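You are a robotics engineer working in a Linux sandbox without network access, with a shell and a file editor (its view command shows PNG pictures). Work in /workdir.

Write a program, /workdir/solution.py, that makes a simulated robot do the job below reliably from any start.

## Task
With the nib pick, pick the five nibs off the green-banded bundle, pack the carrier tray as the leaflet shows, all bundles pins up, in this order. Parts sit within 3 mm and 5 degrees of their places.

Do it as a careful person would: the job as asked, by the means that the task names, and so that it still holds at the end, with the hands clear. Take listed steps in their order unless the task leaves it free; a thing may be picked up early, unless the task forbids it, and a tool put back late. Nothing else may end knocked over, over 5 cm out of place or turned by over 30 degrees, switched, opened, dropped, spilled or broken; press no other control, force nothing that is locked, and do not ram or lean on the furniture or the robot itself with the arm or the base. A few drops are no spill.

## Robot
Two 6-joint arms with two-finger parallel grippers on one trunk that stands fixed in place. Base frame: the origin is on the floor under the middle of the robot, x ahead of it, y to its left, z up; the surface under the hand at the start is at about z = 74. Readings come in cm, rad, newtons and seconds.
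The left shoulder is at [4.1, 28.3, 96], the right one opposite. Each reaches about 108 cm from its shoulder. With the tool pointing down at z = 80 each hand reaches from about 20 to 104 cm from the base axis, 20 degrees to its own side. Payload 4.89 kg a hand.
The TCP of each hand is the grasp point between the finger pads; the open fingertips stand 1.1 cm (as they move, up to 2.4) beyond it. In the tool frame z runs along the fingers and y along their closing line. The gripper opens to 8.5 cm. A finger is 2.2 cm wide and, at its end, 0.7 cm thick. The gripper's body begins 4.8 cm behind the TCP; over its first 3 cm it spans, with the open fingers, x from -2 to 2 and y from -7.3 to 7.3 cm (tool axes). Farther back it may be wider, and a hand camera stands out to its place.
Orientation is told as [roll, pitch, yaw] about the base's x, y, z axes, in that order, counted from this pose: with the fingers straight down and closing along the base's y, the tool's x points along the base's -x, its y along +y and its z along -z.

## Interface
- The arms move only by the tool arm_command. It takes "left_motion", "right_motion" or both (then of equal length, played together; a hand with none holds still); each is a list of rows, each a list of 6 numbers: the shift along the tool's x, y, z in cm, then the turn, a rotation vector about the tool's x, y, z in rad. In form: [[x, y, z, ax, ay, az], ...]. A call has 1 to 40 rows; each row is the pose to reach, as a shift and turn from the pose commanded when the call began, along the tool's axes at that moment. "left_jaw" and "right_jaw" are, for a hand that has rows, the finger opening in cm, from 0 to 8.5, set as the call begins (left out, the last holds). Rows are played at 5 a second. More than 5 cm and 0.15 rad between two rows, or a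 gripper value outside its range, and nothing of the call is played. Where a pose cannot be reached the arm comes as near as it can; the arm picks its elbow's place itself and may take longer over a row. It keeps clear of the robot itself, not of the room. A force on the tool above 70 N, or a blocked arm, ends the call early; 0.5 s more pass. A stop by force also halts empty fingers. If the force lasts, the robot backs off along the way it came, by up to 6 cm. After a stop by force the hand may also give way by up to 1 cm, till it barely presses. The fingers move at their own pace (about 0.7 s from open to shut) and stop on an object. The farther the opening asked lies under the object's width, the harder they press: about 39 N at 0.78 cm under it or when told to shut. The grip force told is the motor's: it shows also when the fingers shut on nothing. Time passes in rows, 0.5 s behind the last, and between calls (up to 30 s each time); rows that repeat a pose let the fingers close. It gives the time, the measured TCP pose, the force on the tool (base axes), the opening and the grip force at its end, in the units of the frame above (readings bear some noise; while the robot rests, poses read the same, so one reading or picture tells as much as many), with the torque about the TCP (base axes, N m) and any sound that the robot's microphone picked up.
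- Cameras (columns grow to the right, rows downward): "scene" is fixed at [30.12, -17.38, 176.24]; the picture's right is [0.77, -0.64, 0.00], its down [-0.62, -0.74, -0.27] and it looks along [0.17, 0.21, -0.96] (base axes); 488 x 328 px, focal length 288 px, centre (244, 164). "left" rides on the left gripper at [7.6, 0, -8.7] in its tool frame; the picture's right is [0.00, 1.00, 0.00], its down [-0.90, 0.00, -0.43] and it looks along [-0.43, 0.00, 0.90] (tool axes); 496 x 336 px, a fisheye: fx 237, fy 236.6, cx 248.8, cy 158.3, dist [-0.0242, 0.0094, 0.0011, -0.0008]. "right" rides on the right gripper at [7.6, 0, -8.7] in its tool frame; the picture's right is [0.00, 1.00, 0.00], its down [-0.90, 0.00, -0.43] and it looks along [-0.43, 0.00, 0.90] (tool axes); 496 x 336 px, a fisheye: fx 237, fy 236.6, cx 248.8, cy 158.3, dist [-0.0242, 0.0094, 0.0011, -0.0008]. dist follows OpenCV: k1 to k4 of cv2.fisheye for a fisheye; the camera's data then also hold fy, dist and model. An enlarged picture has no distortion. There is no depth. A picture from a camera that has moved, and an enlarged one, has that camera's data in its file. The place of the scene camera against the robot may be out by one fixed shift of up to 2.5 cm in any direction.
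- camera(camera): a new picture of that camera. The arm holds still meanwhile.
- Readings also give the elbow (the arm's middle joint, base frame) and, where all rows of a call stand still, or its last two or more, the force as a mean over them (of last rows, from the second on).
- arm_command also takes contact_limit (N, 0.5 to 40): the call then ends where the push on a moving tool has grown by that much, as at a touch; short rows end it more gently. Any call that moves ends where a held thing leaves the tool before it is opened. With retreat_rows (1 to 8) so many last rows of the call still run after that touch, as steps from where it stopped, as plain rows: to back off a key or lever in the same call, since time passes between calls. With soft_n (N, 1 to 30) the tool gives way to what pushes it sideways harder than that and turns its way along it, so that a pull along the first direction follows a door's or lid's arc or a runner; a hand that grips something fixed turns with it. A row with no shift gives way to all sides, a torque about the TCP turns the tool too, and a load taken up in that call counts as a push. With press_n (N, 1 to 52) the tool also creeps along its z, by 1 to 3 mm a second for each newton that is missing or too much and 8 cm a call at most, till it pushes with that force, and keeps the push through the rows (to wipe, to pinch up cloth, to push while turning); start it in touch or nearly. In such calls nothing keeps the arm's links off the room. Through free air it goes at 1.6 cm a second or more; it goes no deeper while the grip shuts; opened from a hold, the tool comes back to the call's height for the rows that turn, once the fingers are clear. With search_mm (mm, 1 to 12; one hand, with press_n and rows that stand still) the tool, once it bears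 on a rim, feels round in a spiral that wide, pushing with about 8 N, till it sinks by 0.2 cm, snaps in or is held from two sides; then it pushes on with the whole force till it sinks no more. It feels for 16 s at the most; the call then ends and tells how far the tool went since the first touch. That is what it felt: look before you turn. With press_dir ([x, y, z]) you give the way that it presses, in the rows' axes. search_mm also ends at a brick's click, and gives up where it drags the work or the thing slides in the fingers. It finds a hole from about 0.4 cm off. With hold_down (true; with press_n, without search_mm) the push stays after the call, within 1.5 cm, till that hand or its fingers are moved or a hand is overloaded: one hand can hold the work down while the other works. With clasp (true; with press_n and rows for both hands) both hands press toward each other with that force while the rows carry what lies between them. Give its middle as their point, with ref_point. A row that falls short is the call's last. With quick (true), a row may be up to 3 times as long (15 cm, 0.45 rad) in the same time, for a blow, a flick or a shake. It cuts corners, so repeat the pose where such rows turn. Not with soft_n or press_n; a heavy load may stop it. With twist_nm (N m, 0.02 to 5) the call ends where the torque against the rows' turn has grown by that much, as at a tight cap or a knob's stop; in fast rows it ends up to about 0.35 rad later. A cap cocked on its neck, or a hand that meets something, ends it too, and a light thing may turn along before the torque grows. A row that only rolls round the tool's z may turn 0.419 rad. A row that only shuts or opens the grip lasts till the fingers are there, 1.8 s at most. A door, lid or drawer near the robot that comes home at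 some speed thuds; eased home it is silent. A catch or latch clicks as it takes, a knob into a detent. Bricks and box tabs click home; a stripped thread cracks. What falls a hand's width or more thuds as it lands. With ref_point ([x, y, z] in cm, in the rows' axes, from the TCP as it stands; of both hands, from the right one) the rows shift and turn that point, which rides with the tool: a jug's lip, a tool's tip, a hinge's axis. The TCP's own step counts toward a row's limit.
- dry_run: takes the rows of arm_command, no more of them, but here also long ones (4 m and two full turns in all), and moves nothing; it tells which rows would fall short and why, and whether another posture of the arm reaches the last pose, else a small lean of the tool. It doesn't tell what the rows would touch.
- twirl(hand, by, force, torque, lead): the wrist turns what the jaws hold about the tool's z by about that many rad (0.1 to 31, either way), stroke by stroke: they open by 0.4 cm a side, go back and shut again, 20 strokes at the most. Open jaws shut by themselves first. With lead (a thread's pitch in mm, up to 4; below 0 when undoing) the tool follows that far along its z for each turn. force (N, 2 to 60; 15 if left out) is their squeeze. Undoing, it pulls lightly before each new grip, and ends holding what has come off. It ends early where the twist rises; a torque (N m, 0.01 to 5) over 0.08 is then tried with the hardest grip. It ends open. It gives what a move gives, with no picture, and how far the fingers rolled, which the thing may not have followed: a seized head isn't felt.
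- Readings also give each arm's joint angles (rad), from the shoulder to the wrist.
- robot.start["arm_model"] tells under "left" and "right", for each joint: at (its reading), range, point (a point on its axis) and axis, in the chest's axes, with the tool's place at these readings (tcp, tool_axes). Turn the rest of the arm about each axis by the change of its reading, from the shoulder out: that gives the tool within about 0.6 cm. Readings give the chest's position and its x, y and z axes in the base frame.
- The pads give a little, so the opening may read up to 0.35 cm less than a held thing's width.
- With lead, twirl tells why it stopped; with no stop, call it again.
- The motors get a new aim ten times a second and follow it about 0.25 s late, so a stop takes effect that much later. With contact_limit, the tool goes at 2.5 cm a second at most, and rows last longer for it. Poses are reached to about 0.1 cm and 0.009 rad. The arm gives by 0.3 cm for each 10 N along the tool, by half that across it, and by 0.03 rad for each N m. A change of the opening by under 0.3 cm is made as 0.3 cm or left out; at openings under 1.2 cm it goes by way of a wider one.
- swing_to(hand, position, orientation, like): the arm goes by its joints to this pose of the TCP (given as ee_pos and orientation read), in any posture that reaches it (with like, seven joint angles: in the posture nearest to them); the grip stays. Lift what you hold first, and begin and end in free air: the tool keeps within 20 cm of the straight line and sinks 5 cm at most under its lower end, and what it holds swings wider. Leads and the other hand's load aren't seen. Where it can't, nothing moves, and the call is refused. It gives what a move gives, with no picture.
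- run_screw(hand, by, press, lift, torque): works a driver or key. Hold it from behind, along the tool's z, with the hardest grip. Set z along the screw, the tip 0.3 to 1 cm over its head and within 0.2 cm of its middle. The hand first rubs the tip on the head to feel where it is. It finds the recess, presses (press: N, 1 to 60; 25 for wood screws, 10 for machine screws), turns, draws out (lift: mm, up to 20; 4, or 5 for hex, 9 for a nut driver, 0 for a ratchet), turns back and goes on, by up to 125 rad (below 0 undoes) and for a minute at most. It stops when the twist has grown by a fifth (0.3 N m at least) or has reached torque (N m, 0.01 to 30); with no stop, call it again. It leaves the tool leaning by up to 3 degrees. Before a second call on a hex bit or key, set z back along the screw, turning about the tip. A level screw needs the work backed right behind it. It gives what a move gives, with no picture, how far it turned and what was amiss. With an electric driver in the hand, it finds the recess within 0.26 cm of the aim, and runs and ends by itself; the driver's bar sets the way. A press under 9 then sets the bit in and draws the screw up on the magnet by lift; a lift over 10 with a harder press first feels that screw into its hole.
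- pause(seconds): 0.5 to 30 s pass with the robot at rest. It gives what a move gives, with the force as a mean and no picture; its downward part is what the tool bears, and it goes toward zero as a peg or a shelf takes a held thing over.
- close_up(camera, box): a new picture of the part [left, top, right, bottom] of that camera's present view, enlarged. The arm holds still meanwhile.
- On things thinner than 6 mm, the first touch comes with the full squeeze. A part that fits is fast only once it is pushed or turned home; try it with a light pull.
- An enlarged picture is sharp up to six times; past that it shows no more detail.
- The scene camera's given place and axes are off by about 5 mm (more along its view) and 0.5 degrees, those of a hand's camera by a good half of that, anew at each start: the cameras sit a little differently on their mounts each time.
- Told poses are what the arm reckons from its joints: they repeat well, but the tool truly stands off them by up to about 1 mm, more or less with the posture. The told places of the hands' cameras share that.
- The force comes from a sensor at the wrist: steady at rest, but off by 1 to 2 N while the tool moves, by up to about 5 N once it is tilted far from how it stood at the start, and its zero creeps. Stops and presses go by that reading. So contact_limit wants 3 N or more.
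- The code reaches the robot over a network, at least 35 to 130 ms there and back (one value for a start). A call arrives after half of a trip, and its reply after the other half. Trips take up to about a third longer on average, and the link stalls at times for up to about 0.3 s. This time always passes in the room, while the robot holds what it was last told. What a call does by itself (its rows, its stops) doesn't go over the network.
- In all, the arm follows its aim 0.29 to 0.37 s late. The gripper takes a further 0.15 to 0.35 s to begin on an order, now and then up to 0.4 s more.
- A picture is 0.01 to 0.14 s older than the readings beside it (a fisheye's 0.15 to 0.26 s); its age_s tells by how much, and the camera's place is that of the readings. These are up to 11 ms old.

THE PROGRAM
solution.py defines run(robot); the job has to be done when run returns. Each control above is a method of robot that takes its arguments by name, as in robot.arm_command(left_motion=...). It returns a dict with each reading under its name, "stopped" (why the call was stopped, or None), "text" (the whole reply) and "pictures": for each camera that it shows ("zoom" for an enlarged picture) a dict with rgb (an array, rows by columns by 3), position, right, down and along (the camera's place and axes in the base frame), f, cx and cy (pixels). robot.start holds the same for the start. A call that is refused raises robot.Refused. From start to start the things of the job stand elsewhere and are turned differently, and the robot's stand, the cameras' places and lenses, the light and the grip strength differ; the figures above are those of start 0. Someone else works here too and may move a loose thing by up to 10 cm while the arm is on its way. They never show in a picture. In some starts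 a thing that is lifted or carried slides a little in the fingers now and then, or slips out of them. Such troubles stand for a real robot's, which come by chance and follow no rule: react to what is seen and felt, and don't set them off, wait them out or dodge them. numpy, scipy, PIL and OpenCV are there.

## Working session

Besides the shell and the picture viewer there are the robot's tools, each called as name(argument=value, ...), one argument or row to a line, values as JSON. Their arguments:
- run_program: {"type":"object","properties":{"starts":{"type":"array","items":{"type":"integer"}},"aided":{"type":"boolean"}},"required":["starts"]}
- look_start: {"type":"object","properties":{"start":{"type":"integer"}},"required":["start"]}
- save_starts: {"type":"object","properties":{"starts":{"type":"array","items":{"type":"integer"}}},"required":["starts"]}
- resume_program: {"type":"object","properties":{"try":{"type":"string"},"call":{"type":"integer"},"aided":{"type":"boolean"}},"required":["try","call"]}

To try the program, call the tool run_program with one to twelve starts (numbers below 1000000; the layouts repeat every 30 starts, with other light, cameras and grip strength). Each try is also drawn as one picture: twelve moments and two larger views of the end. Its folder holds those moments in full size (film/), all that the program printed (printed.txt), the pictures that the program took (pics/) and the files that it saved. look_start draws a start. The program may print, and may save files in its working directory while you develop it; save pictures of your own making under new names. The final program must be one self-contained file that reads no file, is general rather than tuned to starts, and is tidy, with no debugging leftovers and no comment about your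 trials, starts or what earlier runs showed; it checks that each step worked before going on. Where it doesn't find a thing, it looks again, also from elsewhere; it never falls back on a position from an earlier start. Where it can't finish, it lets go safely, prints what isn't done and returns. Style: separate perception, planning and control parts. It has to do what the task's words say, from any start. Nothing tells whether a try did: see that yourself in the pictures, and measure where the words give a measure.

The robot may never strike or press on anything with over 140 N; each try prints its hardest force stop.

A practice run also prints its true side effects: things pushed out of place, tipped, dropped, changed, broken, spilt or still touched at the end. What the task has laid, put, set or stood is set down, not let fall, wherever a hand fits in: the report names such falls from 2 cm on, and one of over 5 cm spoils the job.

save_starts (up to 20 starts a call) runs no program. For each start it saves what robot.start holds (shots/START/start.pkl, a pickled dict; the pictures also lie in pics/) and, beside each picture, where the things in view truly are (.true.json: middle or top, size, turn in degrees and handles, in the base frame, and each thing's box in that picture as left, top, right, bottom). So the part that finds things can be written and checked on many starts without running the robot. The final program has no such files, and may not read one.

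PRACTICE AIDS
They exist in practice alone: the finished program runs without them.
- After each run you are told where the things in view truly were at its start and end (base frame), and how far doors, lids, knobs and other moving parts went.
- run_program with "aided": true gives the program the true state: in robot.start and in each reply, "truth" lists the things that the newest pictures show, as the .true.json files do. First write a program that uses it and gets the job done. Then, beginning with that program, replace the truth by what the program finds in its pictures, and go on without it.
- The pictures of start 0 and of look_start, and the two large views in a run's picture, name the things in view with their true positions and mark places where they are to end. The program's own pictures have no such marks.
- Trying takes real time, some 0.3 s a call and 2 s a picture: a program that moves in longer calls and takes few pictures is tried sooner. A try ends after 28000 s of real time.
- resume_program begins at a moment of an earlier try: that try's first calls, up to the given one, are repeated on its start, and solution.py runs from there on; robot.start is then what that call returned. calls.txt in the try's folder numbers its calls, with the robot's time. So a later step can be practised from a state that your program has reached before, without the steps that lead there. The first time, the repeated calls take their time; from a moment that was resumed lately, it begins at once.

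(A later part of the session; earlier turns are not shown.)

run_program(
  starts=[125,127,128,139,140,143,149,150,151,152],
  aided=true,
)

```text
start 125: the program ran to its end; ended at 722 s after 279 calls; force stops 0; side effects: none; picture: runs/043_start125/film.png
truly, at the start (base frame, cm): nib pick middle [63.0, 3.8, 75.7], turned -90.0 degrees; green-banded bundle middle [70.0, 11.6, 76.0], turned 153.0 degrees; carrier tray middle [86.4, 11.9, 76.2], turned -22.0 degrees; slotted divider middle [81.9, 34.0, 76.3], turned -90.0 degrees; slotted divider middle [85.3, 34.0, 76.3], turned -90.0 degrees; slotted divider middle [88.7, 34.0, 76.3], turned -90.0 degrees; slotted divider middle [92.1, 34.0, 76.3], turned -90.0 degrees; picked tube bundle middle [65.6, 43.2, 76.3], turned -87.0 degrees; picked tube bundle middle [73.4, 43.1, 77.7], turned -51.0 degrees; picked tube bundle middle [65.4, 32.8, 76.3], turned 81.0 degrees; picked tube bundle middle [73.2, 32.7, 76.3], turned -94.0 degrees; picked tube bundle middle [63.1, -13.9, 77.7], turned 66.0 degrees; picked tube bundle middle [70.9, -14.4, 76.3], turned 89.0 degrees; picked tube bundle middle [62.4, -24.2, 76.3], turned -91.0 degrees; picked tube bundle middle [70.2, -24.8, 77.7], turned -174.0 degrees; dust hood middle [90.8, -14.8, 77.2], turned -92.0 degrees
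truly, at the end (base frame, cm): nib pick middle [63.0, 3.8, 75.7], turned -90.0 degrees; green-banded bundle middle [65.8, 16.1, 77.4], turned -2.0 degrees; carrier tray middle [76.7, 6.2, 76.2], turned -21.0 degrees; slotted divider middle [79.0, 5.3, 76.3], turned 69.0 degrees; slotted divider middle [74.3, 7.1, 76.3], turned 69.0 degrees; slotted divider middle [77.6, 8.5, 76.3], turned 159.0 degrees; slotted divider middle [75.8, 3.9, 76.3], turned 159.0 degrees; picked tube bundle middle [65.6, 43.2, 76.3], turned -107.0 degrees; picked tube bundle middle [73.4, 43.1, 77.7], turned -51.0 degrees; picked tube bundle middle [65.4, 32.8, 76.3], turned 104.0 degrees; picked tube bundle middle [73.2, 32.7, 76.3], turned -115.0 degrees; picked tube bundle middle [63.1, -13.9, 77.7], turned 66.0 degrees; picked tube bundle middle [70.9, -14.4, 76.3], turned 89.0 degrees; picked tube bundle middle [62.4, -24.2, 76.3], turned -91.0 degrees; picked tube bundle middle [70.2, -24.8, 77.7], turned -174.0 degrees; dust hood middle [90.8, -14.8, 77.2], turned -92.0 degrees
[153 c72] Could not yet fit the dividers: the green bundle slipped out of the left hand.
[215 c98] Could not yet fit the dividers: the tray is not where it was.
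[262 c122] Could not yet fit the dividers: the divider slipped out of the left hand.
[558 c230] Could not yet fit the dividers: perched by the test.
[722 c279] The job is done.
[722 c279] real 1235 cpu 211

start 127: the program ran to its end; ended at 1185 s after 276 calls; force stops 0; side effects: none; picture: runs/043_start127/film.png
truly, at the start (base frame, cm): nib pick middle [58.0, -11.2, 75.7], turned -90.0 degrees; green-banded bundle middle [58.0, 0.0, 76.0], turned -162.0 degrees; carrier tray middle [78.6, -2.2, 76.2], turned -89.0 degrees; slotted divider middle [76.9, 19.0, 76.3], turned -90.0 degrees; slotted divider middle [91.7, 16.8, 75.9], turned -77.0 degrees; slotted divider middle [83.7, 19.0, 76.3], turned -90.0 degrees; slotted divider middle [87.1, 19.0, 76.3], turned -90.0 degrees; picked tube bundle middle [59.6, 26.5, 76.3], turned -84.0 degrees; picked tube bundle middle [67.4, 26.7, 77.7], turned -49.0 degrees; picked tube bundle middle [59.8, 16.1, 76.3], turned 83.0 degrees; picked tube bundle middle [67.6, 16.2, 76.3], turned -91.0 degrees; picked tube bundle middle [58.5, -28.6, 77.7], turned 70.0 degrees; picked tube bundle middle [66.3, -28.6, 76.3], turned 93.0 degrees; picked tube bundle middle [58.4, -38.9, 76.3], turned -87.0 degrees; picked tube bundle middle [66.3, -39.0, 77.7], turned -170.0 degrees; dust hood middle [85.5, -25.7, 77.2], turned 75.0 degrees
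truly, at the end (base frame, cm): nib pick middle [58.0, -11.2, 75.7], turned -90.0 degrees; green-banded bundle middle [58.0, 0.0, 76.0], turned -162.0 degrees; carrier tray middle [78.6, -2.3, 76.2], turned -88.0 degrees; slotted divider middle [76.6, 7.9, 75.3], turned -172.0 degrees; slotted divider middle [91.7, 16.8, 75.9], turned -77.0 degrees; slotted divider middle [83.7, 19.1, 76.3], turned -90.0 degrees; slotted divider middle [87.1, 19.0, 76.3], turned -90.0 degrees; picked tube bundle middle [59.6, 26.5, 76.3], turned -134.0 degrees; picked tube bundle middle [67.4, 26.7, 77.7], turned -49.0 degrees; picked tube bundle middle [59.8, 16.1, 76.3], turned 123.0 degrees; picked tube bundle middle [67.6, 16.3, 76.3], turned -140.0 degrees; picked tube bundle middle [58.5, -28.6, 77.7], turned 70.0 degrees; picked tube bundle middle [66.3, -28.6, 76.3], turned 93.0 degrees; picked tube bundle middle [58.4, -38.9, 76.3], turned -87.0 degrees; picked tube bundle middle [66.3, -39.0, 77.7], turned -170.0 degrees; dust hood middle [85.5, -25.7, 77.2], turned 75.0 degrees
[152 c72] Could not yet fit the dividers: the divider slipped out of the left hand.
[207 c85] Could not yet fit the dividers: the divider had to be drawn free.
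[1152 c275] Could not yet fit the dividers: test cap.
[1152 c275] Could not yet fit the dividers: test cap.
[1185 c276] Not done: fit the dividers
[1185 c276] real 2572 cpu 920

start 128: the program ran to its end; ended at 1010 s after 293 calls; force stops 0; side effects: none; picture: runs/043_start128/film.png
truly, at the start (base frame, cm): nib pick middle [63.0, -11.2, 75.7], turned -90.0 degrees; green-banded bundle middle [62.0, 8.3, 76.0], turned -178.0 degrees; carrier tray middle [87.7, -5.7, 76.2], turned -82.0 degrees; slotted divider middle [80.5, 18.2, 75.9], turned -91.0 degrees; slotted divider middle [85.3, 19.0, 76.3], turned -90.0 degrees; slotted divider middle [88.7, 19.0, 76.3], turned -90.0 degrees; slotted divider middle [92.1, 19.0, 76.3], turned -90.0 degrees; picked tube bundle middle [63.7, 30.4, 76.3], turned -83.0 degrees; picked tube bundle middle [71.5, 30.8, 77.7], turned -47.0 degrees; picked tube bundle middle [64.2, 20.0, 76.3], turned 84.0 degrees; picked tube bundle middle [72.0, 20.4, 76.3], turned -90.0 degrees; picked tube bundle middle [64.2, -29.8, 77.7], turned 63.0 degrees; picked tube bundle middle [72.0, -30.7, 76.3], turned 86.0 degrees; picked tube bundle middle [63.0, -40.1, 76.3], turned -94.0 degrees; picked tube bundle middle [70.8, -41.0, 77.7], turned -177.0 degrees; dust hood middle [89.3, -30.9, 77.2], turned -97.0 degrees
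truly, at the end (base frame, cm): nib pick middle [63.0, -11.2, 75.7], turned -90.0 degrees; green-banded bundle middle [62.0, 8.3, 76.0], turned -178.0 degrees; carrier tray middle [78.8, -1.3, 76.2], turned -81.0 degrees; slotted divider middle [79.1, -3.7, 76.3], turned -171.0 degrees; slotted divider middle [74.4, 11.8, 74.4], turned -139.0 degrees; slotted divider middle [88.7, 19.0, 76.3], turned -90.0 degrees; slotted divider middle [92.1, 19.0, 76.3], turned -90.0 degrees; picked tube bundle middle [63.4, 30.7, 76.3], turned -85.0 degrees; picked tube bundle middle [71.1, 31.0, 77.7], turned -49.0 degrees; picked tube bundle middle [63.7, 20.3, 76.3], turned 84.0 degrees; picked tube bundle middle [71.5, 20.6, 76.3], turned -91.0 degrees; picked tube bundle middle [64.2, -29.8, 77.7], turned 63.0 degrees; picked tube bundle middle [72.0, -30.7, 76.3], turned 86.0 degrees; picked tube bundle middle [63.0, -40.1, 76.3], turned -94.0 degrees; picked tube bundle middle [70.8, -41.0, 77.7], turned -177.0 degrees; dust hood middle [89.3, -30.9, 77.2], turned -97.0 degrees
[182 c85] Could not yet fit the dividers: the divider slipped out of the left hand.
[238 c98] Could not yet fit the dividers: the divider had to be drawn free.
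[421 c163] Could not yet fit the dividers: the divider slipped out of the left hand.
[478 c176] Could not yet fit the dividers: the divider had to be drawn free.
[1010 c293] Not done: fit the dividers
[1010 c293] real 2060 cpu 532

start 139: the program ran to its end; ended at 1434 s after 382 calls; force stops 0; side effects: none; picture: runs/043_start139/film.png
truly, at the start (base frame, cm): nib pick middle [68.0, -1.2, 75.7], turned -90.0 degrees; green-banded bundle middle [68.4, 13.2, 76.0], turned 160.0 degrees; carrier tray middle [97.4, 0.3, 76.2], turned 1.0 degrees; slotted divider middle [85.6, 27.7, 75.9], turned -90.0 degrees; slotted divider middle [101.8, 26.1, 75.9], turned -107.0 degrees; slotted divider middle [93.7, 29.0, 76.3], turned -90.0 degrees; slotted divider middle [97.1, 29.0, 76.3], turned -90.0 degrees; picked tube bundle middle [69.4, 39.5, 76.3], turned -86.0 degrees; picked tube bundle middle [77.1, 39.5, 77.7], turned -50.0 degrees; picked tube bundle middle [69.3, 29.1, 76.3], turned 81.0 degrees; picked tube bundle middle [77.1, 29.0, 76.3], turned -93.0 degrees; picked tube bundle middle [70.1, -17.9, 77.7], turned 69.0 degrees; picked tube bundle middle [77.9, -17.9, 76.3], turned 92.0 degrees; picked tube bundle middle [70.0, -28.3, 76.3], turned -88.0 degrees; picked tube bundle middle [77.9, -28.3, 77.7], turned -171.0 degrees; dust hood middle [95.3, -22.6, 77.2], turned -88.0 degrees
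truly, at the end (base frame, cm): nib pick middle [68.0, -1.2, 75.7], turned -90.0 degrees; green-banded bundle middle [68.4, 13.2, 76.0], turned 160.0 degrees; carrier tray middle [79.6, 0.4, 76.2], turned 1.0 degrees; slotted divider middle [79.6, -2.0, 76.3], turned 1.0 degrees; slotted divider middle [79.5, 2.9, 76.3], turned 1.0 degrees; slotted divider middle [90.3, 20.9, 76.2], turned -90.0 degrees; slotted divider middle [97.1, 29.0, 76.3], turned -90.0 degrees; picked tube bundle middle [69.4, 39.5, 76.3], turned -86.0 degrees; picked tube bundle middle [77.1, 39.5, 77.7], turned -50.0 degrees; picked tube bundle middle [69.3, 29.1, 76.3], turned 81.0 degrees; picked tube bundle middle [77.1, 29.0, 76.3], turned -93.0 degrees; picked tube bundle middle [70.1, -17.9, 77.7], turned 69.0 degrees; picked tube bundle middle [77.9, -17.9, 76.3], turned 92.0 degrees; picked tube bundle middle [70.0, -28.3, 76.3], turned -88.0 degrees; picked tube bundle middle [77.9, -28.3, 77.7], turned -171.0 degrees; dust hood middle [95.3, -22.6, 77.2], turned -88.0 degrees
[224 c103] Could not yet fit the dividers: the divider slipped out of the left hand.
[438 c185] Could not yet fit the dividers: the divider slipped out of the left hand.
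[527 c203] Could not yet fit the dividers: the divider is not where it was.
[700 c237] Could not yet fit the dividers: the divider is not where it was.
[1434 c382] Not done: fit the dividers
[1434 c382] real 2642 cpu 925

start 140: the program ran to its end; ended at 1041 s after 365 calls; force stops 0; side effects: none; picture: runs/043_start140/film.png
truly, at the start (base frame, cm): nib pick middle [53.0, -16.2, 75.7], turned -90.0 degrees; green-banded bundle middle [51.9, -3.5, 76.0], turned 135.0 degrees; carrier tray middle [76.5, -14.8, 76.2], turned 52.0 degrees; slotted divider middle [68.9, 13.8, 75.9], turned -93.0 degrees; slotted divider middle [75.3, 14.0, 76.3], turned -90.0 degrees; slotted divider middle [78.7, 14.0, 76.3], turned -90.0 degrees; slotted divider middle [82.1, 14.0, 76.3], turned -90.0 degrees; picked tube bundle middle [52.6, 21.0, 76.3], turned -87.0 degrees; picked tube bundle middle [60.4, 20.8, 77.7], turned -52.0 degrees; picked tube bundle middle [52.3, 10.6, 76.3], turned 80.0 degrees; picked tube bundle middle [60.1, 10.4, 76.3], turned -94.0 degrees; picked tube bundle middle [53.5, -38.5, 77.7], turned 73.0 degrees; picked tube bundle middle [61.3, -38.1, 76.3], turned 96.0 degrees; picked tube bundle middle [54.0, -48.8, 76.3], turned -84.0 degrees; picked tube bundle middle [61.8, -48.4, 77.7], turned -167.0 degrees; dust hood middle [82.6, -43.8, 77.2], turned -8.0 degrees
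truly, at the end (base frame, cm): nib pick middle [53.0, -16.2, 75.7], turned -90.0 degrees; green-banded bundle middle [51.9, -3.5, 76.0], turned 135.0 degrees; carrier tray middle [76.8, -7.2, 76.2], turned 37.0 degrees; slotted divider middle [78.3, -9.2, 76.3], turned 37.0 degrees; slotted divider middle [75.4, -5.2, 76.3], turned 37.0 degrees; slotted divider middle [78.9, -5.7, 76.3], turned -53.0 degrees; slotted divider middle [74.9, -8.7, 76.3], turned 127.0 degrees; picked tube bundle middle [52.6, 21.0, 76.3], turned -87.0 degrees; picked tube bundle middle [60.4, 20.8, 77.7], turned -52.0 degrees; picked tube bundle middle [52.3, 10.6, 76.3], turned 80.0 degrees; picked tube bundle middle [60.1, 10.4, 76.3], turned -94.0 degrees; picked tube bundle middle [53.5, -38.5, 77.7], turned 73.0 degrees; picked tube bundle middle [61.3, -38.1, 76.3], turned 96.0 degrees; picked tube bundle middle [54.0, -48.8, 76.3], turned -84.0 degrees; picked tube bundle middle [61.8, -48.4, 77.7], turned -167.0 degrees; dust hood middle [82.6, -43.8, 77.2], turned -8.0 degrees
[137 c66] Could not yet fit the dividers: the tray is not where it was.
[200 c95] Could not yet fit the dividers: the divider slipped out of the left hand.
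[413 c164] Could not yet fit the dividers: the divider slipped out of the left hand.
[610 c230] Could not yet fit the dividers: the divider slipped out of the left hand.
[1040 c365] The job is done.
[1040 c365] real 1925 cpu 405

start 143: the program ran to its end; ended at 917 s after 317 calls; force stops 0; side effects: none; picture: runs/043_start143/film.png
truly, at the start (base frame, cm): nib pick middle [48.0, -11.2, 75.7], turned -90.0 degrees; green-banded bundle middle [47.6, -0.1, 76.0], turned 180.0 degrees; carrier tray middle [67.8, -5.9, 76.2], turned -170.0 degrees; slotted divider middle [66.9, 19.0, 76.3], turned -90.0 degrees; slotted divider middle [70.3, 19.0, 76.3], turned -90.0 degrees; slotted divider middle [73.7, 19.0, 76.3], turned -90.0 degrees; slotted divider middle [77.1, 19.0, 76.3], turned -90.0 degrees; picked tube bundle middle [48.9, 25.0, 76.3], turned -82.0 degrees; picked tube bundle middle [56.7, 25.6, 77.7], turned -46.0 degrees; picked tube bundle middle [49.6, 14.6, 76.3], turned 86.0 degrees; picked tube bundle middle [57.4, 15.2, 76.3], turned -89.0 degrees; picked tube bundle middle [48.6, -32.8, 77.7], turned 64.0 degrees; picked tube bundle middle [56.4, -33.6, 76.3], turned 87.0 degrees; picked tube bundle middle [47.5, -43.1, 76.3], turned -93.0 degrees; picked tube bundle middle [55.4, -43.9, 77.7], turned -176.0 degrees; dust hood middle [75.8, -36.0, 77.2], turned 73.0 degrees
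truly, at the end (base frame, cm): 
[153 c74] Could not yet fit the dividers: the divider slipped out of the left hand.
[358 c139] Could not yet fit the dividers: the divider slipped out of the left hand.
[553 c202] Could not yet fit the dividers: the divider slipped out of the left hand.
[762 c270] Could not yet fit the dividers: perched by the test.
[917 c317] The job is done.
[917 c317] real 1765 cpu 359

start 149: the program ran to its end; ended at 462 s after 189 calls; force stops 0; side effects: none; picture: runs/043_start149/film.png
truly, at the start (base frame, cm): nib pick middle [53.0, -1.2, 75.7], turned -90.0 degrees; green-banded bundle middle [50.3, 9.9, 76.0], turned 170.0 degrees; carrier tray middle [69.2, 0.9, 76.2], turned 95.0 degrees; slotted divider middle [71.9, 29.0, 76.3], turned -90.0 degrees; slotted divider middle [86.2, 19.0, 75.9], turned -90.0 degrees; slotted divider middle [78.7, 29.0, 76.3], turned -90.0 degrees; slotted divider middle [82.1, 29.0, 76.3], turned -90.0 degrees; picked tube bundle middle [55.3, 38.4, 76.3], turned -92.0 degrees; picked tube bundle middle [63.0, 37.6, 77.7], turned -56.0 degrees; picked tube bundle middle [54.1, 28.1, 76.3], turned 75.0 degrees; picked tube bundle middle [61.9, 27.2, 76.3], turned -99.0 degrees; picked tube bundle middle [55.4, -19.7, 77.7], turned 65.0 degrees; picked tube bundle middle [63.2, -20.3, 76.3], turned 88.0 degrees; picked tube bundle middle [54.5, -30.0, 76.3], turned -92.0 degrees; picked tube bundle middle [62.4, -30.7, 77.7], turned -175.0 degrees; dust hood middle [80.4, -23.5, 77.2], turned -93.0 degrees
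truly, at the end (base frame, cm): nib pick middle [53.0, -1.2, 75.7], turned -90.0 degrees; green-banded bundle middle [50.3, 9.9, 76.0], turned 170.0 degrees; carrier tray middle [69.2, 0.9, 76.2], turned 95.0 degrees; slotted divider middle [69.4, -1.6, 76.3], turned -175.0 degrees; slotted divider middle [69.0, 3.4, 76.3], turned 4.0 degrees; slotted divider middle [71.7, 1.1, 76.3], turned -85.0 degrees; slotted divider middle [66.8, 0.7, 76.3], turned 95.0 degrees; picked tube bundle middle [55.3, 38.4, 76.3], turned -92.0 degrees; picked tube bundle middle [63.0, 37.6, 77.7], turned -56.0 degrees; picked tube bundle middle [54.1, 28.1, 76.3], turned 75.0 degrees; picked tube bundle middle [61.9, 27.2, 76.3], turned -99.0 degrees; picked tube bundle middle [55.4, -19.7, 77.7], turned 65.0 degrees; picked tube bundle middle [63.2, -20.3, 76.3], turned 88.0 degrees; picked tube bundle middle [54.5, -30.0, 76.3], turned -92.0 degrees; picked tube bundle middle [62.4, -30.7, 77.7], turned -175.0 degrees; dust hood middle [80.4, -23.5, 77.2], turned -93.0 degrees
[294 c139] Could not yet fit the dividers: perched by the test.
[462 c189] The job is done.
[462 c189] real 754 cpu 122

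start 150: the program ran to its end; ended at 1004 s after 343 calls; force stops 0; side effects: none; picture: runs/043_start150/film.png
truly, at the start (base frame, cm): nib pick middle [48.0, -6.2, 75.7], turned -90.0 degrees; green-banded bundle middle [46.0, 9.0, 76.0], turned 159.0 degrees; carrier tray middle [70.9, -1.4, 76.2], turned 40.0 degrees; slotted divider middle [66.9, 24.0, 76.3], turned -90.0 degrees; slotted divider middle [70.3, 24.0, 76.3], turned -90.0 degrees; slotted divider middle [73.7, 24.0, 76.3], turned -90.0 degrees; slotted divider middle [77.1, 24.0, 76.3], turned -90.0 degrees; picked tube bundle middle [49.3, 32.6, 76.3], turned -79.0 degrees; picked tube bundle middle [57.0, 33.5, 77.7], turned -44.0 degrees; picked tube bundle middle [50.5, 22.3, 76.3], turned 88.0 degrees; picked tube bundle middle [58.2, 23.1, 76.3], turned -86.0 degrees; picked tube bundle middle [47.8, -28.4, 77.7], turned 74.0 degrees; picked tube bundle middle [55.6, -27.8, 76.3], turned 97.0 degrees; picked tube bundle middle [48.5, -38.7, 76.3], turned -83.0 degrees; picked tube bundle middle [56.3, -38.1, 77.7], turned -166.0 degrees; dust hood middle [75.1, -26.3, 77.2], turned -83.0 degrees
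truly, at the end (base frame, cm): 
[154 c74] Could not yet fit the dividers: the divider slipped out of the left hand.
[359 c141] Could not yet fit the dividers: the divider slipped out of the left hand.
[563 c207] Could not yet fit the dividers: the divider slipped out of the left hand.
[728 c251] Could not yet fit the dividers: the divider slipped out of the right hand.
[1004 c343] The job is done.
[1004 c343] real 1917 cpu 399

start 151: the program ran to its end; ended at 940 s after 336 calls; force stops 0; side effects: none; picture: runs/043_start151/film.png
truly, at the start (base frame, cm): nib pick middle [58.0, -6.2, 75.7], turned -90.0 degrees; green-banded bundle middle [56.7, 8.4, 76.0], turned 176.0 degrees; carrier tray middle [78.8, 2.1, 76.2], turned -99.0 degrees; slotted divider middle [76.9, 24.0, 76.3], turned -90.0 degrees; slotted divider middle [80.3, 24.0, 76.3], turned -90.0 degrees; slotted divider middle [83.7, 24.0, 76.3], turned -90.0 degrees; slotted divider middle [87.1, 24.0, 76.3], turned -90.0 degrees; picked tube bundle middle [58.7, 33.5, 76.3], turned -85.0 degrees; picked tube bundle middle [66.4, 33.7, 77.7], turned -49.0 degrees; picked tube bundle middle [58.8, 23.1, 76.3], turned 83.0 degrees; picked tube bundle middle [66.6, 23.2, 76.3], turned -91.0 degrees; picked tube bundle middle [58.0, -23.9, 77.7], turned 68.0 degrees; picked tube bundle middle [65.8, -24.1, 76.3], turned 91.0 degrees; picked tube bundle middle [57.7, -34.2, 76.3], turned -89.0 degrees; picked tube bundle middle [65.5, -34.5, 77.7], turned -172.0 degrees; dust hood middle [85.6, -31.8, 77.2], turned -44.0 degrees
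truly, at the end (base frame, cm): nib pick middle [58.0, -6.2, 75.7], turned -90.0 degrees; green-banded bundle middle [56.7, 8.4, 76.0], turned 176.0 degrees; carrier tray middle [78.8, 2.0, 76.2], turned -99.0 degrees; slotted divider middle [81.3, 1.5, 76.3], turned 81.0 degrees; slotted divider middle [76.4, 2.3, 76.3], turned -99.0 degrees; slotted divider middle [79.2, 4.4, 76.3], turned 171.0 degrees; slotted divider middle [78.4, -0.5, 76.3], turned -9.0 degrees; picked tube bundle middle [58.7, 33.5, 76.3], turned -85.0 degrees; picked tube bundle middle [66.4, 33.7, 77.7], turned -49.0 degrees; picked tube bundle middle [58.8, 23.1, 76.3], turned 83.0 degrees; picked tube bundle middle [66.6, 23.2, 76.3], turned -91.0 degrees; picked tube bundle middle [58.0, -23.9, 77.7], turned 68.0 degrees; picked tube bundle middle [65.8, -24.1, 76.3], turned 91.0 degrees; picked tube bundle middle [57.7, -34.2, 76.3], turned -89.0 degrees; picked tube bundle middle [65.5, -34.5, 77.7], turned -172.0 degrees; dust hood middle [85.6, -31.8, 77.2], turned -44.0 degrees
[157 c74] Could not yet fit the dividers: the divider slipped out of the left hand.
[330 c129] Could not yet fit the dividers: the divider slipped out of the left hand.
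[377 c139] Could not yet fit the dividers: the divider is not where it was.
[426 c149] Could not yet fit the dividers: the divider is not where it was.
[940 c336] The job is done.
[940 c336] real 1841 cpu 382

start 152: the program ran to its end; ended at 871 s after 307 calls; force stops 0; side effects: none; picture: runs/043_start152/film.png
truly, at the start (base frame, cm): nib pick middle [68.0, -11.2, 75.7], turned -90.0 degrees; green-banded bundle middle [69.8, 2.6, 76.0], turned -170.0 degrees; carrier tray middle [88.1, -4.4, 76.2], turned -139.0 degrees; slotted divider middle [85.3, 18.5, 75.9], turned -90.0 degrees; slotted divider middle [90.3, 19.0, 76.3], turned -90.0 degrees; slotted divider middle [93.7, 19.0, 76.3], turned -90.0 degrees; slotted divider middle [97.1, 19.2, 76.3], turned -90.0 degrees; picked tube bundle middle [68.4, 27.6, 76.3], turned -86.0 degrees; picked tube bundle middle [76.1, 27.5, 77.7], turned -51.0 degrees; picked tube bundle middle [68.2, 17.2, 76.3], turned 81.0 degrees; picked tube bundle middle [76.0, 17.1, 76.3], turned -93.0 degrees; picked tube bundle middle [68.8, -27.9, 77.7], turned 64.0 degrees; picked tube bundle middle [76.5, -28.7, 76.3], turned 87.0 degrees; picked tube bundle middle [67.6, -38.1, 76.3], turned -93.0 degrees; picked tube bundle middle [75.4, -39.0, 77.7], turned -176.0 degrees; dust hood middle [100.5, -34.8, 77.2], turned 80.0 degrees
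truly, at the end (base frame, cm): nib pick middle [68.0, -11.2, 75.7], turned -90.0 degrees; green-banded bundle middle [86.8, 31.2, 77.4], turned 0.0 degrees; carrier tray middle [79.3, -2.8, 76.2], turned -153.0 degrees; slotted divider middle [80.4, -5.0, 76.3], turned 27.0 degrees; slotted divider middle [78.1, -0.6, 76.3], turned 27.0 degrees; slotted divider middle [81.5, -1.7, 76.3], turned 117.0 degrees; slotted divider middle [77.0, -4.0, 76.3], turned -64.0 degrees; picked tube bundle middle [68.5, 27.5, 76.3], turned -94.0 degrees; picked tube bundle middle [76.3, 27.6, 77.7], turned -50.0 degrees; picked tube bundle middle [68.5, 17.1, 76.3], turned 97.0 degrees; picked tube bundle middle [76.3, 17.1, 76.3], turned -101.0 degrees; picked tube bundle middle [68.8, -27.9, 77.7], turned 64.0 degrees; picked tube bundle middle [76.5, -28.7, 76.3], turned 87.0 degrees; picked tube bundle middle [67.6, -38.1, 76.3], turned -93.0 degrees; picked tube bundle middle [75.4, -39.0, 77.7], turned -176.0 degrees; dust hood middle [100.5, -34.8, 77.2], turned 80.0 degrees
[240 c104] Could not yet fit the dividers: the divider slipped out of the left hand.
[494 c190] Could not yet fit the dividers: the divider slipped out of the left hand.
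[681 c250] Could not yet fit the dividers: perched by the test.
[871 c307] The job is done.
[871 c307] real 1476 cpu 283
```

```bash
cd /workdir && ls && wc -l src/*.py && cat build.sh
```

```text
base.py
build.sh
exp.sh
pics
resume.sh
runs
shots
solution.py
src
src_bak_024
src_bak_028
src_bak_034
src_bak_042
start0
tmp
   127 src/a_geom.py
    86 src/b_kin.py
    61 src/b_parts.py
   108 src/c_view.py
   111 src/d_fit.py
   166 src/e_blue.py
   214 src/f_bundle.py
   175 src/g_divider.py
   110 src/h_pick.py
   179 src/i_fallen.py
    84 src/i_refit.py
   214 src/j_room.py
   417 src/k_plan.py
   179 src/m_ctl.py
   186 src/n_scout.py
   495 src/p_job.py
  2912 total
#!/bin/sh
# build.sh debug [extra.py] | final
cd /workdir
if [ "$1" = final ]; then cat src/[a-y]_*.py | grep -vE '^\s*log(_[a-z]+)?\(' > solution.py
else cat src/[a-y]_*.py tmp/debug_head.py $2 > solution.py; fi
python3 -c "import ast;ast.parse(open('solution.py').read())" && wc -l solution.py
```

```bash
cd /workdir && tail -n 60 runs/043_start139/log.txt | cut -c1-220
```

```text
[1044 c305 v108]   at persist:2766 > pack_dividers:2860 > fetch:2496 > take:2472 > approach:2457 > check:2407 > confirm:2400
[1058 c313 v112] round divider LEVEL STEREO
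[1058 c313 v112] divider votes 0.61 [97.329 28.959 76.1  ]
[1058 c313 v112] round divider LEVEL [97.3 29.  76.1] t180 (err 0.31 t180) STEREO
[1058 c313 v112] looked for divider [90.434 20.934 76.   ] 0.0 [([97.3, 28.9, 76.1], 0)]
[1098 c321 v116] round divider LEVEL STEREO
[1098 c321 v116] divider votes 0.8 [97.254 28.972 76.1  ]
[1098 c321 v116] round divider LEVEL [97.3 29.  76.1] t180 (err 0.25 t180) STEREO
[1098 c321 v116] looked for divider [98.434 20.934 76.   ] 0.0 [([97.3, 28.9, 76.1], 0)]
[1139 c329 v120] fallen divider [77.636 31.595 78.063] 104.0 0.5 0.51
[1139 c329 v120] round divider LEVEL STEREO
[1139 c329 v120] divider votes 0.81 [97.291 29.04  76.1  ]
[1139 c329 v120] round divider LEVEL [97.3 29.  76.1] t180 (err 0.28 t180) STEREO
[1139 c329 v120] looked for divider [90.434 28.934 76.   ] 0.0 [([97.3, 28.9, 76.1], 0)]
[1181 c337 v124] fallen divider [77.266 31.338 76.361] 93.0 0.54 0.53
[1181 c337 v124] fallen divider [76.833 25.305 77.66 ] 96.0 0.53 0.38
[1181 c337 v124] round divider LEVEL STEREO
[1181 c337 v124] divider votes 0.42 [90.439 20.878 76.1  ]
[1181 c337 v124] round divider LEVEL [90.4 20.9 76.1] t180 (err 0.17 t178) STEREO
[1181 c337 v124] looked for divider [82.434 20.934 76.   ] 0.0 [([97.3, 28.9, 76.1], 0), ([90.4, 20.9, 76.1], 0)]
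[1181 c337 v124] take divider [90.439 20.878 76.1  ] [90.439 20.878 78.143] [ 0.  0. -1.] 1.85
[1216 c339 v125] refit divider 0.68
[1216 c339 v125] Could not yet fit the dividers: the divider is not where it was.
[1216 c339 v125]   at persist:2766 > pack_dividers:2860 > fetch:2496 > take:2472 > approach:2457 > check:2407 > confirm:2400
[1230 c347 v129] round divider LEVEL STEREO
[1230 c347 v129] divider votes 0.61 [97.335 28.963 76.1  ]
[1230 c347 v129] round divider LEVEL [97.3 29.  76.1] t180 (err 0.31 t180) STEREO
[1230 c347 v129] looked for divider [90.439 20.878 76.   ] 0.0 [([97.3, 28.9, 76.1], 0)]
[1270 c355 v133] round divider LEVEL STEREO
[1270 c355 v133] divider votes 0.82 [97.264 28.927 76.1  ]
[1270 c355 v133] round divider LEVEL [97.3 28.9 76.1] t180 (err 0.27 t180) STEREO
[1270 c355 v133] looked for divider [98.439 20.878 76.   ] 0.0 [([97.3, 28.9, 76.1], 0)]
[1311 c363 v137] fallen divider [77.274 26.171 79.243] 95.0 0.54 0.44
[1311 c363 v137] fallen divider [87.623 30.869 75.69 ] 89.0 0.5 0.33
[1311 c363 v137] round divider LEVEL STEREO
[1311 c363 v137] divider votes 0.8 [97.282 28.989 76.1  ]
[1311 c363 v137] round divider LEVEL [97.3 29.  76.1] t180 (err 0.27 t180) STEREO
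[1311 c363 v137] looked for divider [90.439 28.878 76.   ] 0.0 [([97.3, 28.9, 76.1], 0)]
[1352 c371 v141] fallen divider [77.49  31.22  76.506] 89.0 0.57 0.54
[1352 c371 v141] fallen divider [76.797 25.276 77.766] 97.0 0.51 0.37
[1352 c371 v141] round divider LEVEL STEREO
[1352 c371 v141] divider votes 0.42 [90.431 20.945 76.1  ]
[1352 c371 v141] round divider LEVEL [90.4 20.9 76.1] t180 (err 0.17 t178) STEREO
[1352 c371 v141] looked for divider [82.439 20.878 76.   ] 0.0 [([97.3, 28.9, 76.1], 0), ([90.4, 20.9, 76.1], 0)]
[1352 c371 v141] take divider [90.431 20.945 76.1  ] [90.431 20.945 78.143] [ 0.  0. -1.] 1.85
[1386 c373 v142] refit divider 0.71
[1386 c373 v142] Could not yet fit the dividers: the divider is not where it was.
[1386 c373 v142]   at persist:2766 > pack_dividers:2860 > fetch:2496 > take:2472 > approach:2457 > check:2407 > confirm:2400
[1400 c381 v146] round divider LEVEL STEREO
[1400 c381 v146] divider votes 0.61 [97.331 28.947 76.1  ]
[1400 c381 v146] round divider LEVEL [97.3 28.9 76.1] t180 (err 0.31 t180) STEREO
[1400 c381 v146] looked for divider [90.431 20.945 76.   ] 0.0 [([97.3, 28.9, 76.1], 0)]
[1400 c381 v146] Could not yet fit the dividers: test cap.
[1400 c381 v146]   at persist:2765 > restore_order:2784 > find_lost:2387 > find:2349 > capped_look:3033
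[1400 c381 v146] Could not yet fit the dividers: test cap.
[1400 c381 v146]   at persist:2765 > restore_order:2784 > find_lost:2387 > find:2349 > capped_look:3033
[1400 c381 v146] Could not yet fit the dividers: test cap.
[1400 c381 v146]   at persist:2765 > restore_order:2784 > find_lost:2387 > find:2349 > capped_look:3033
[1434 c382 v146] Not done: fit the dividers
[1434 c382 v146] real 2642 cpu 925
```

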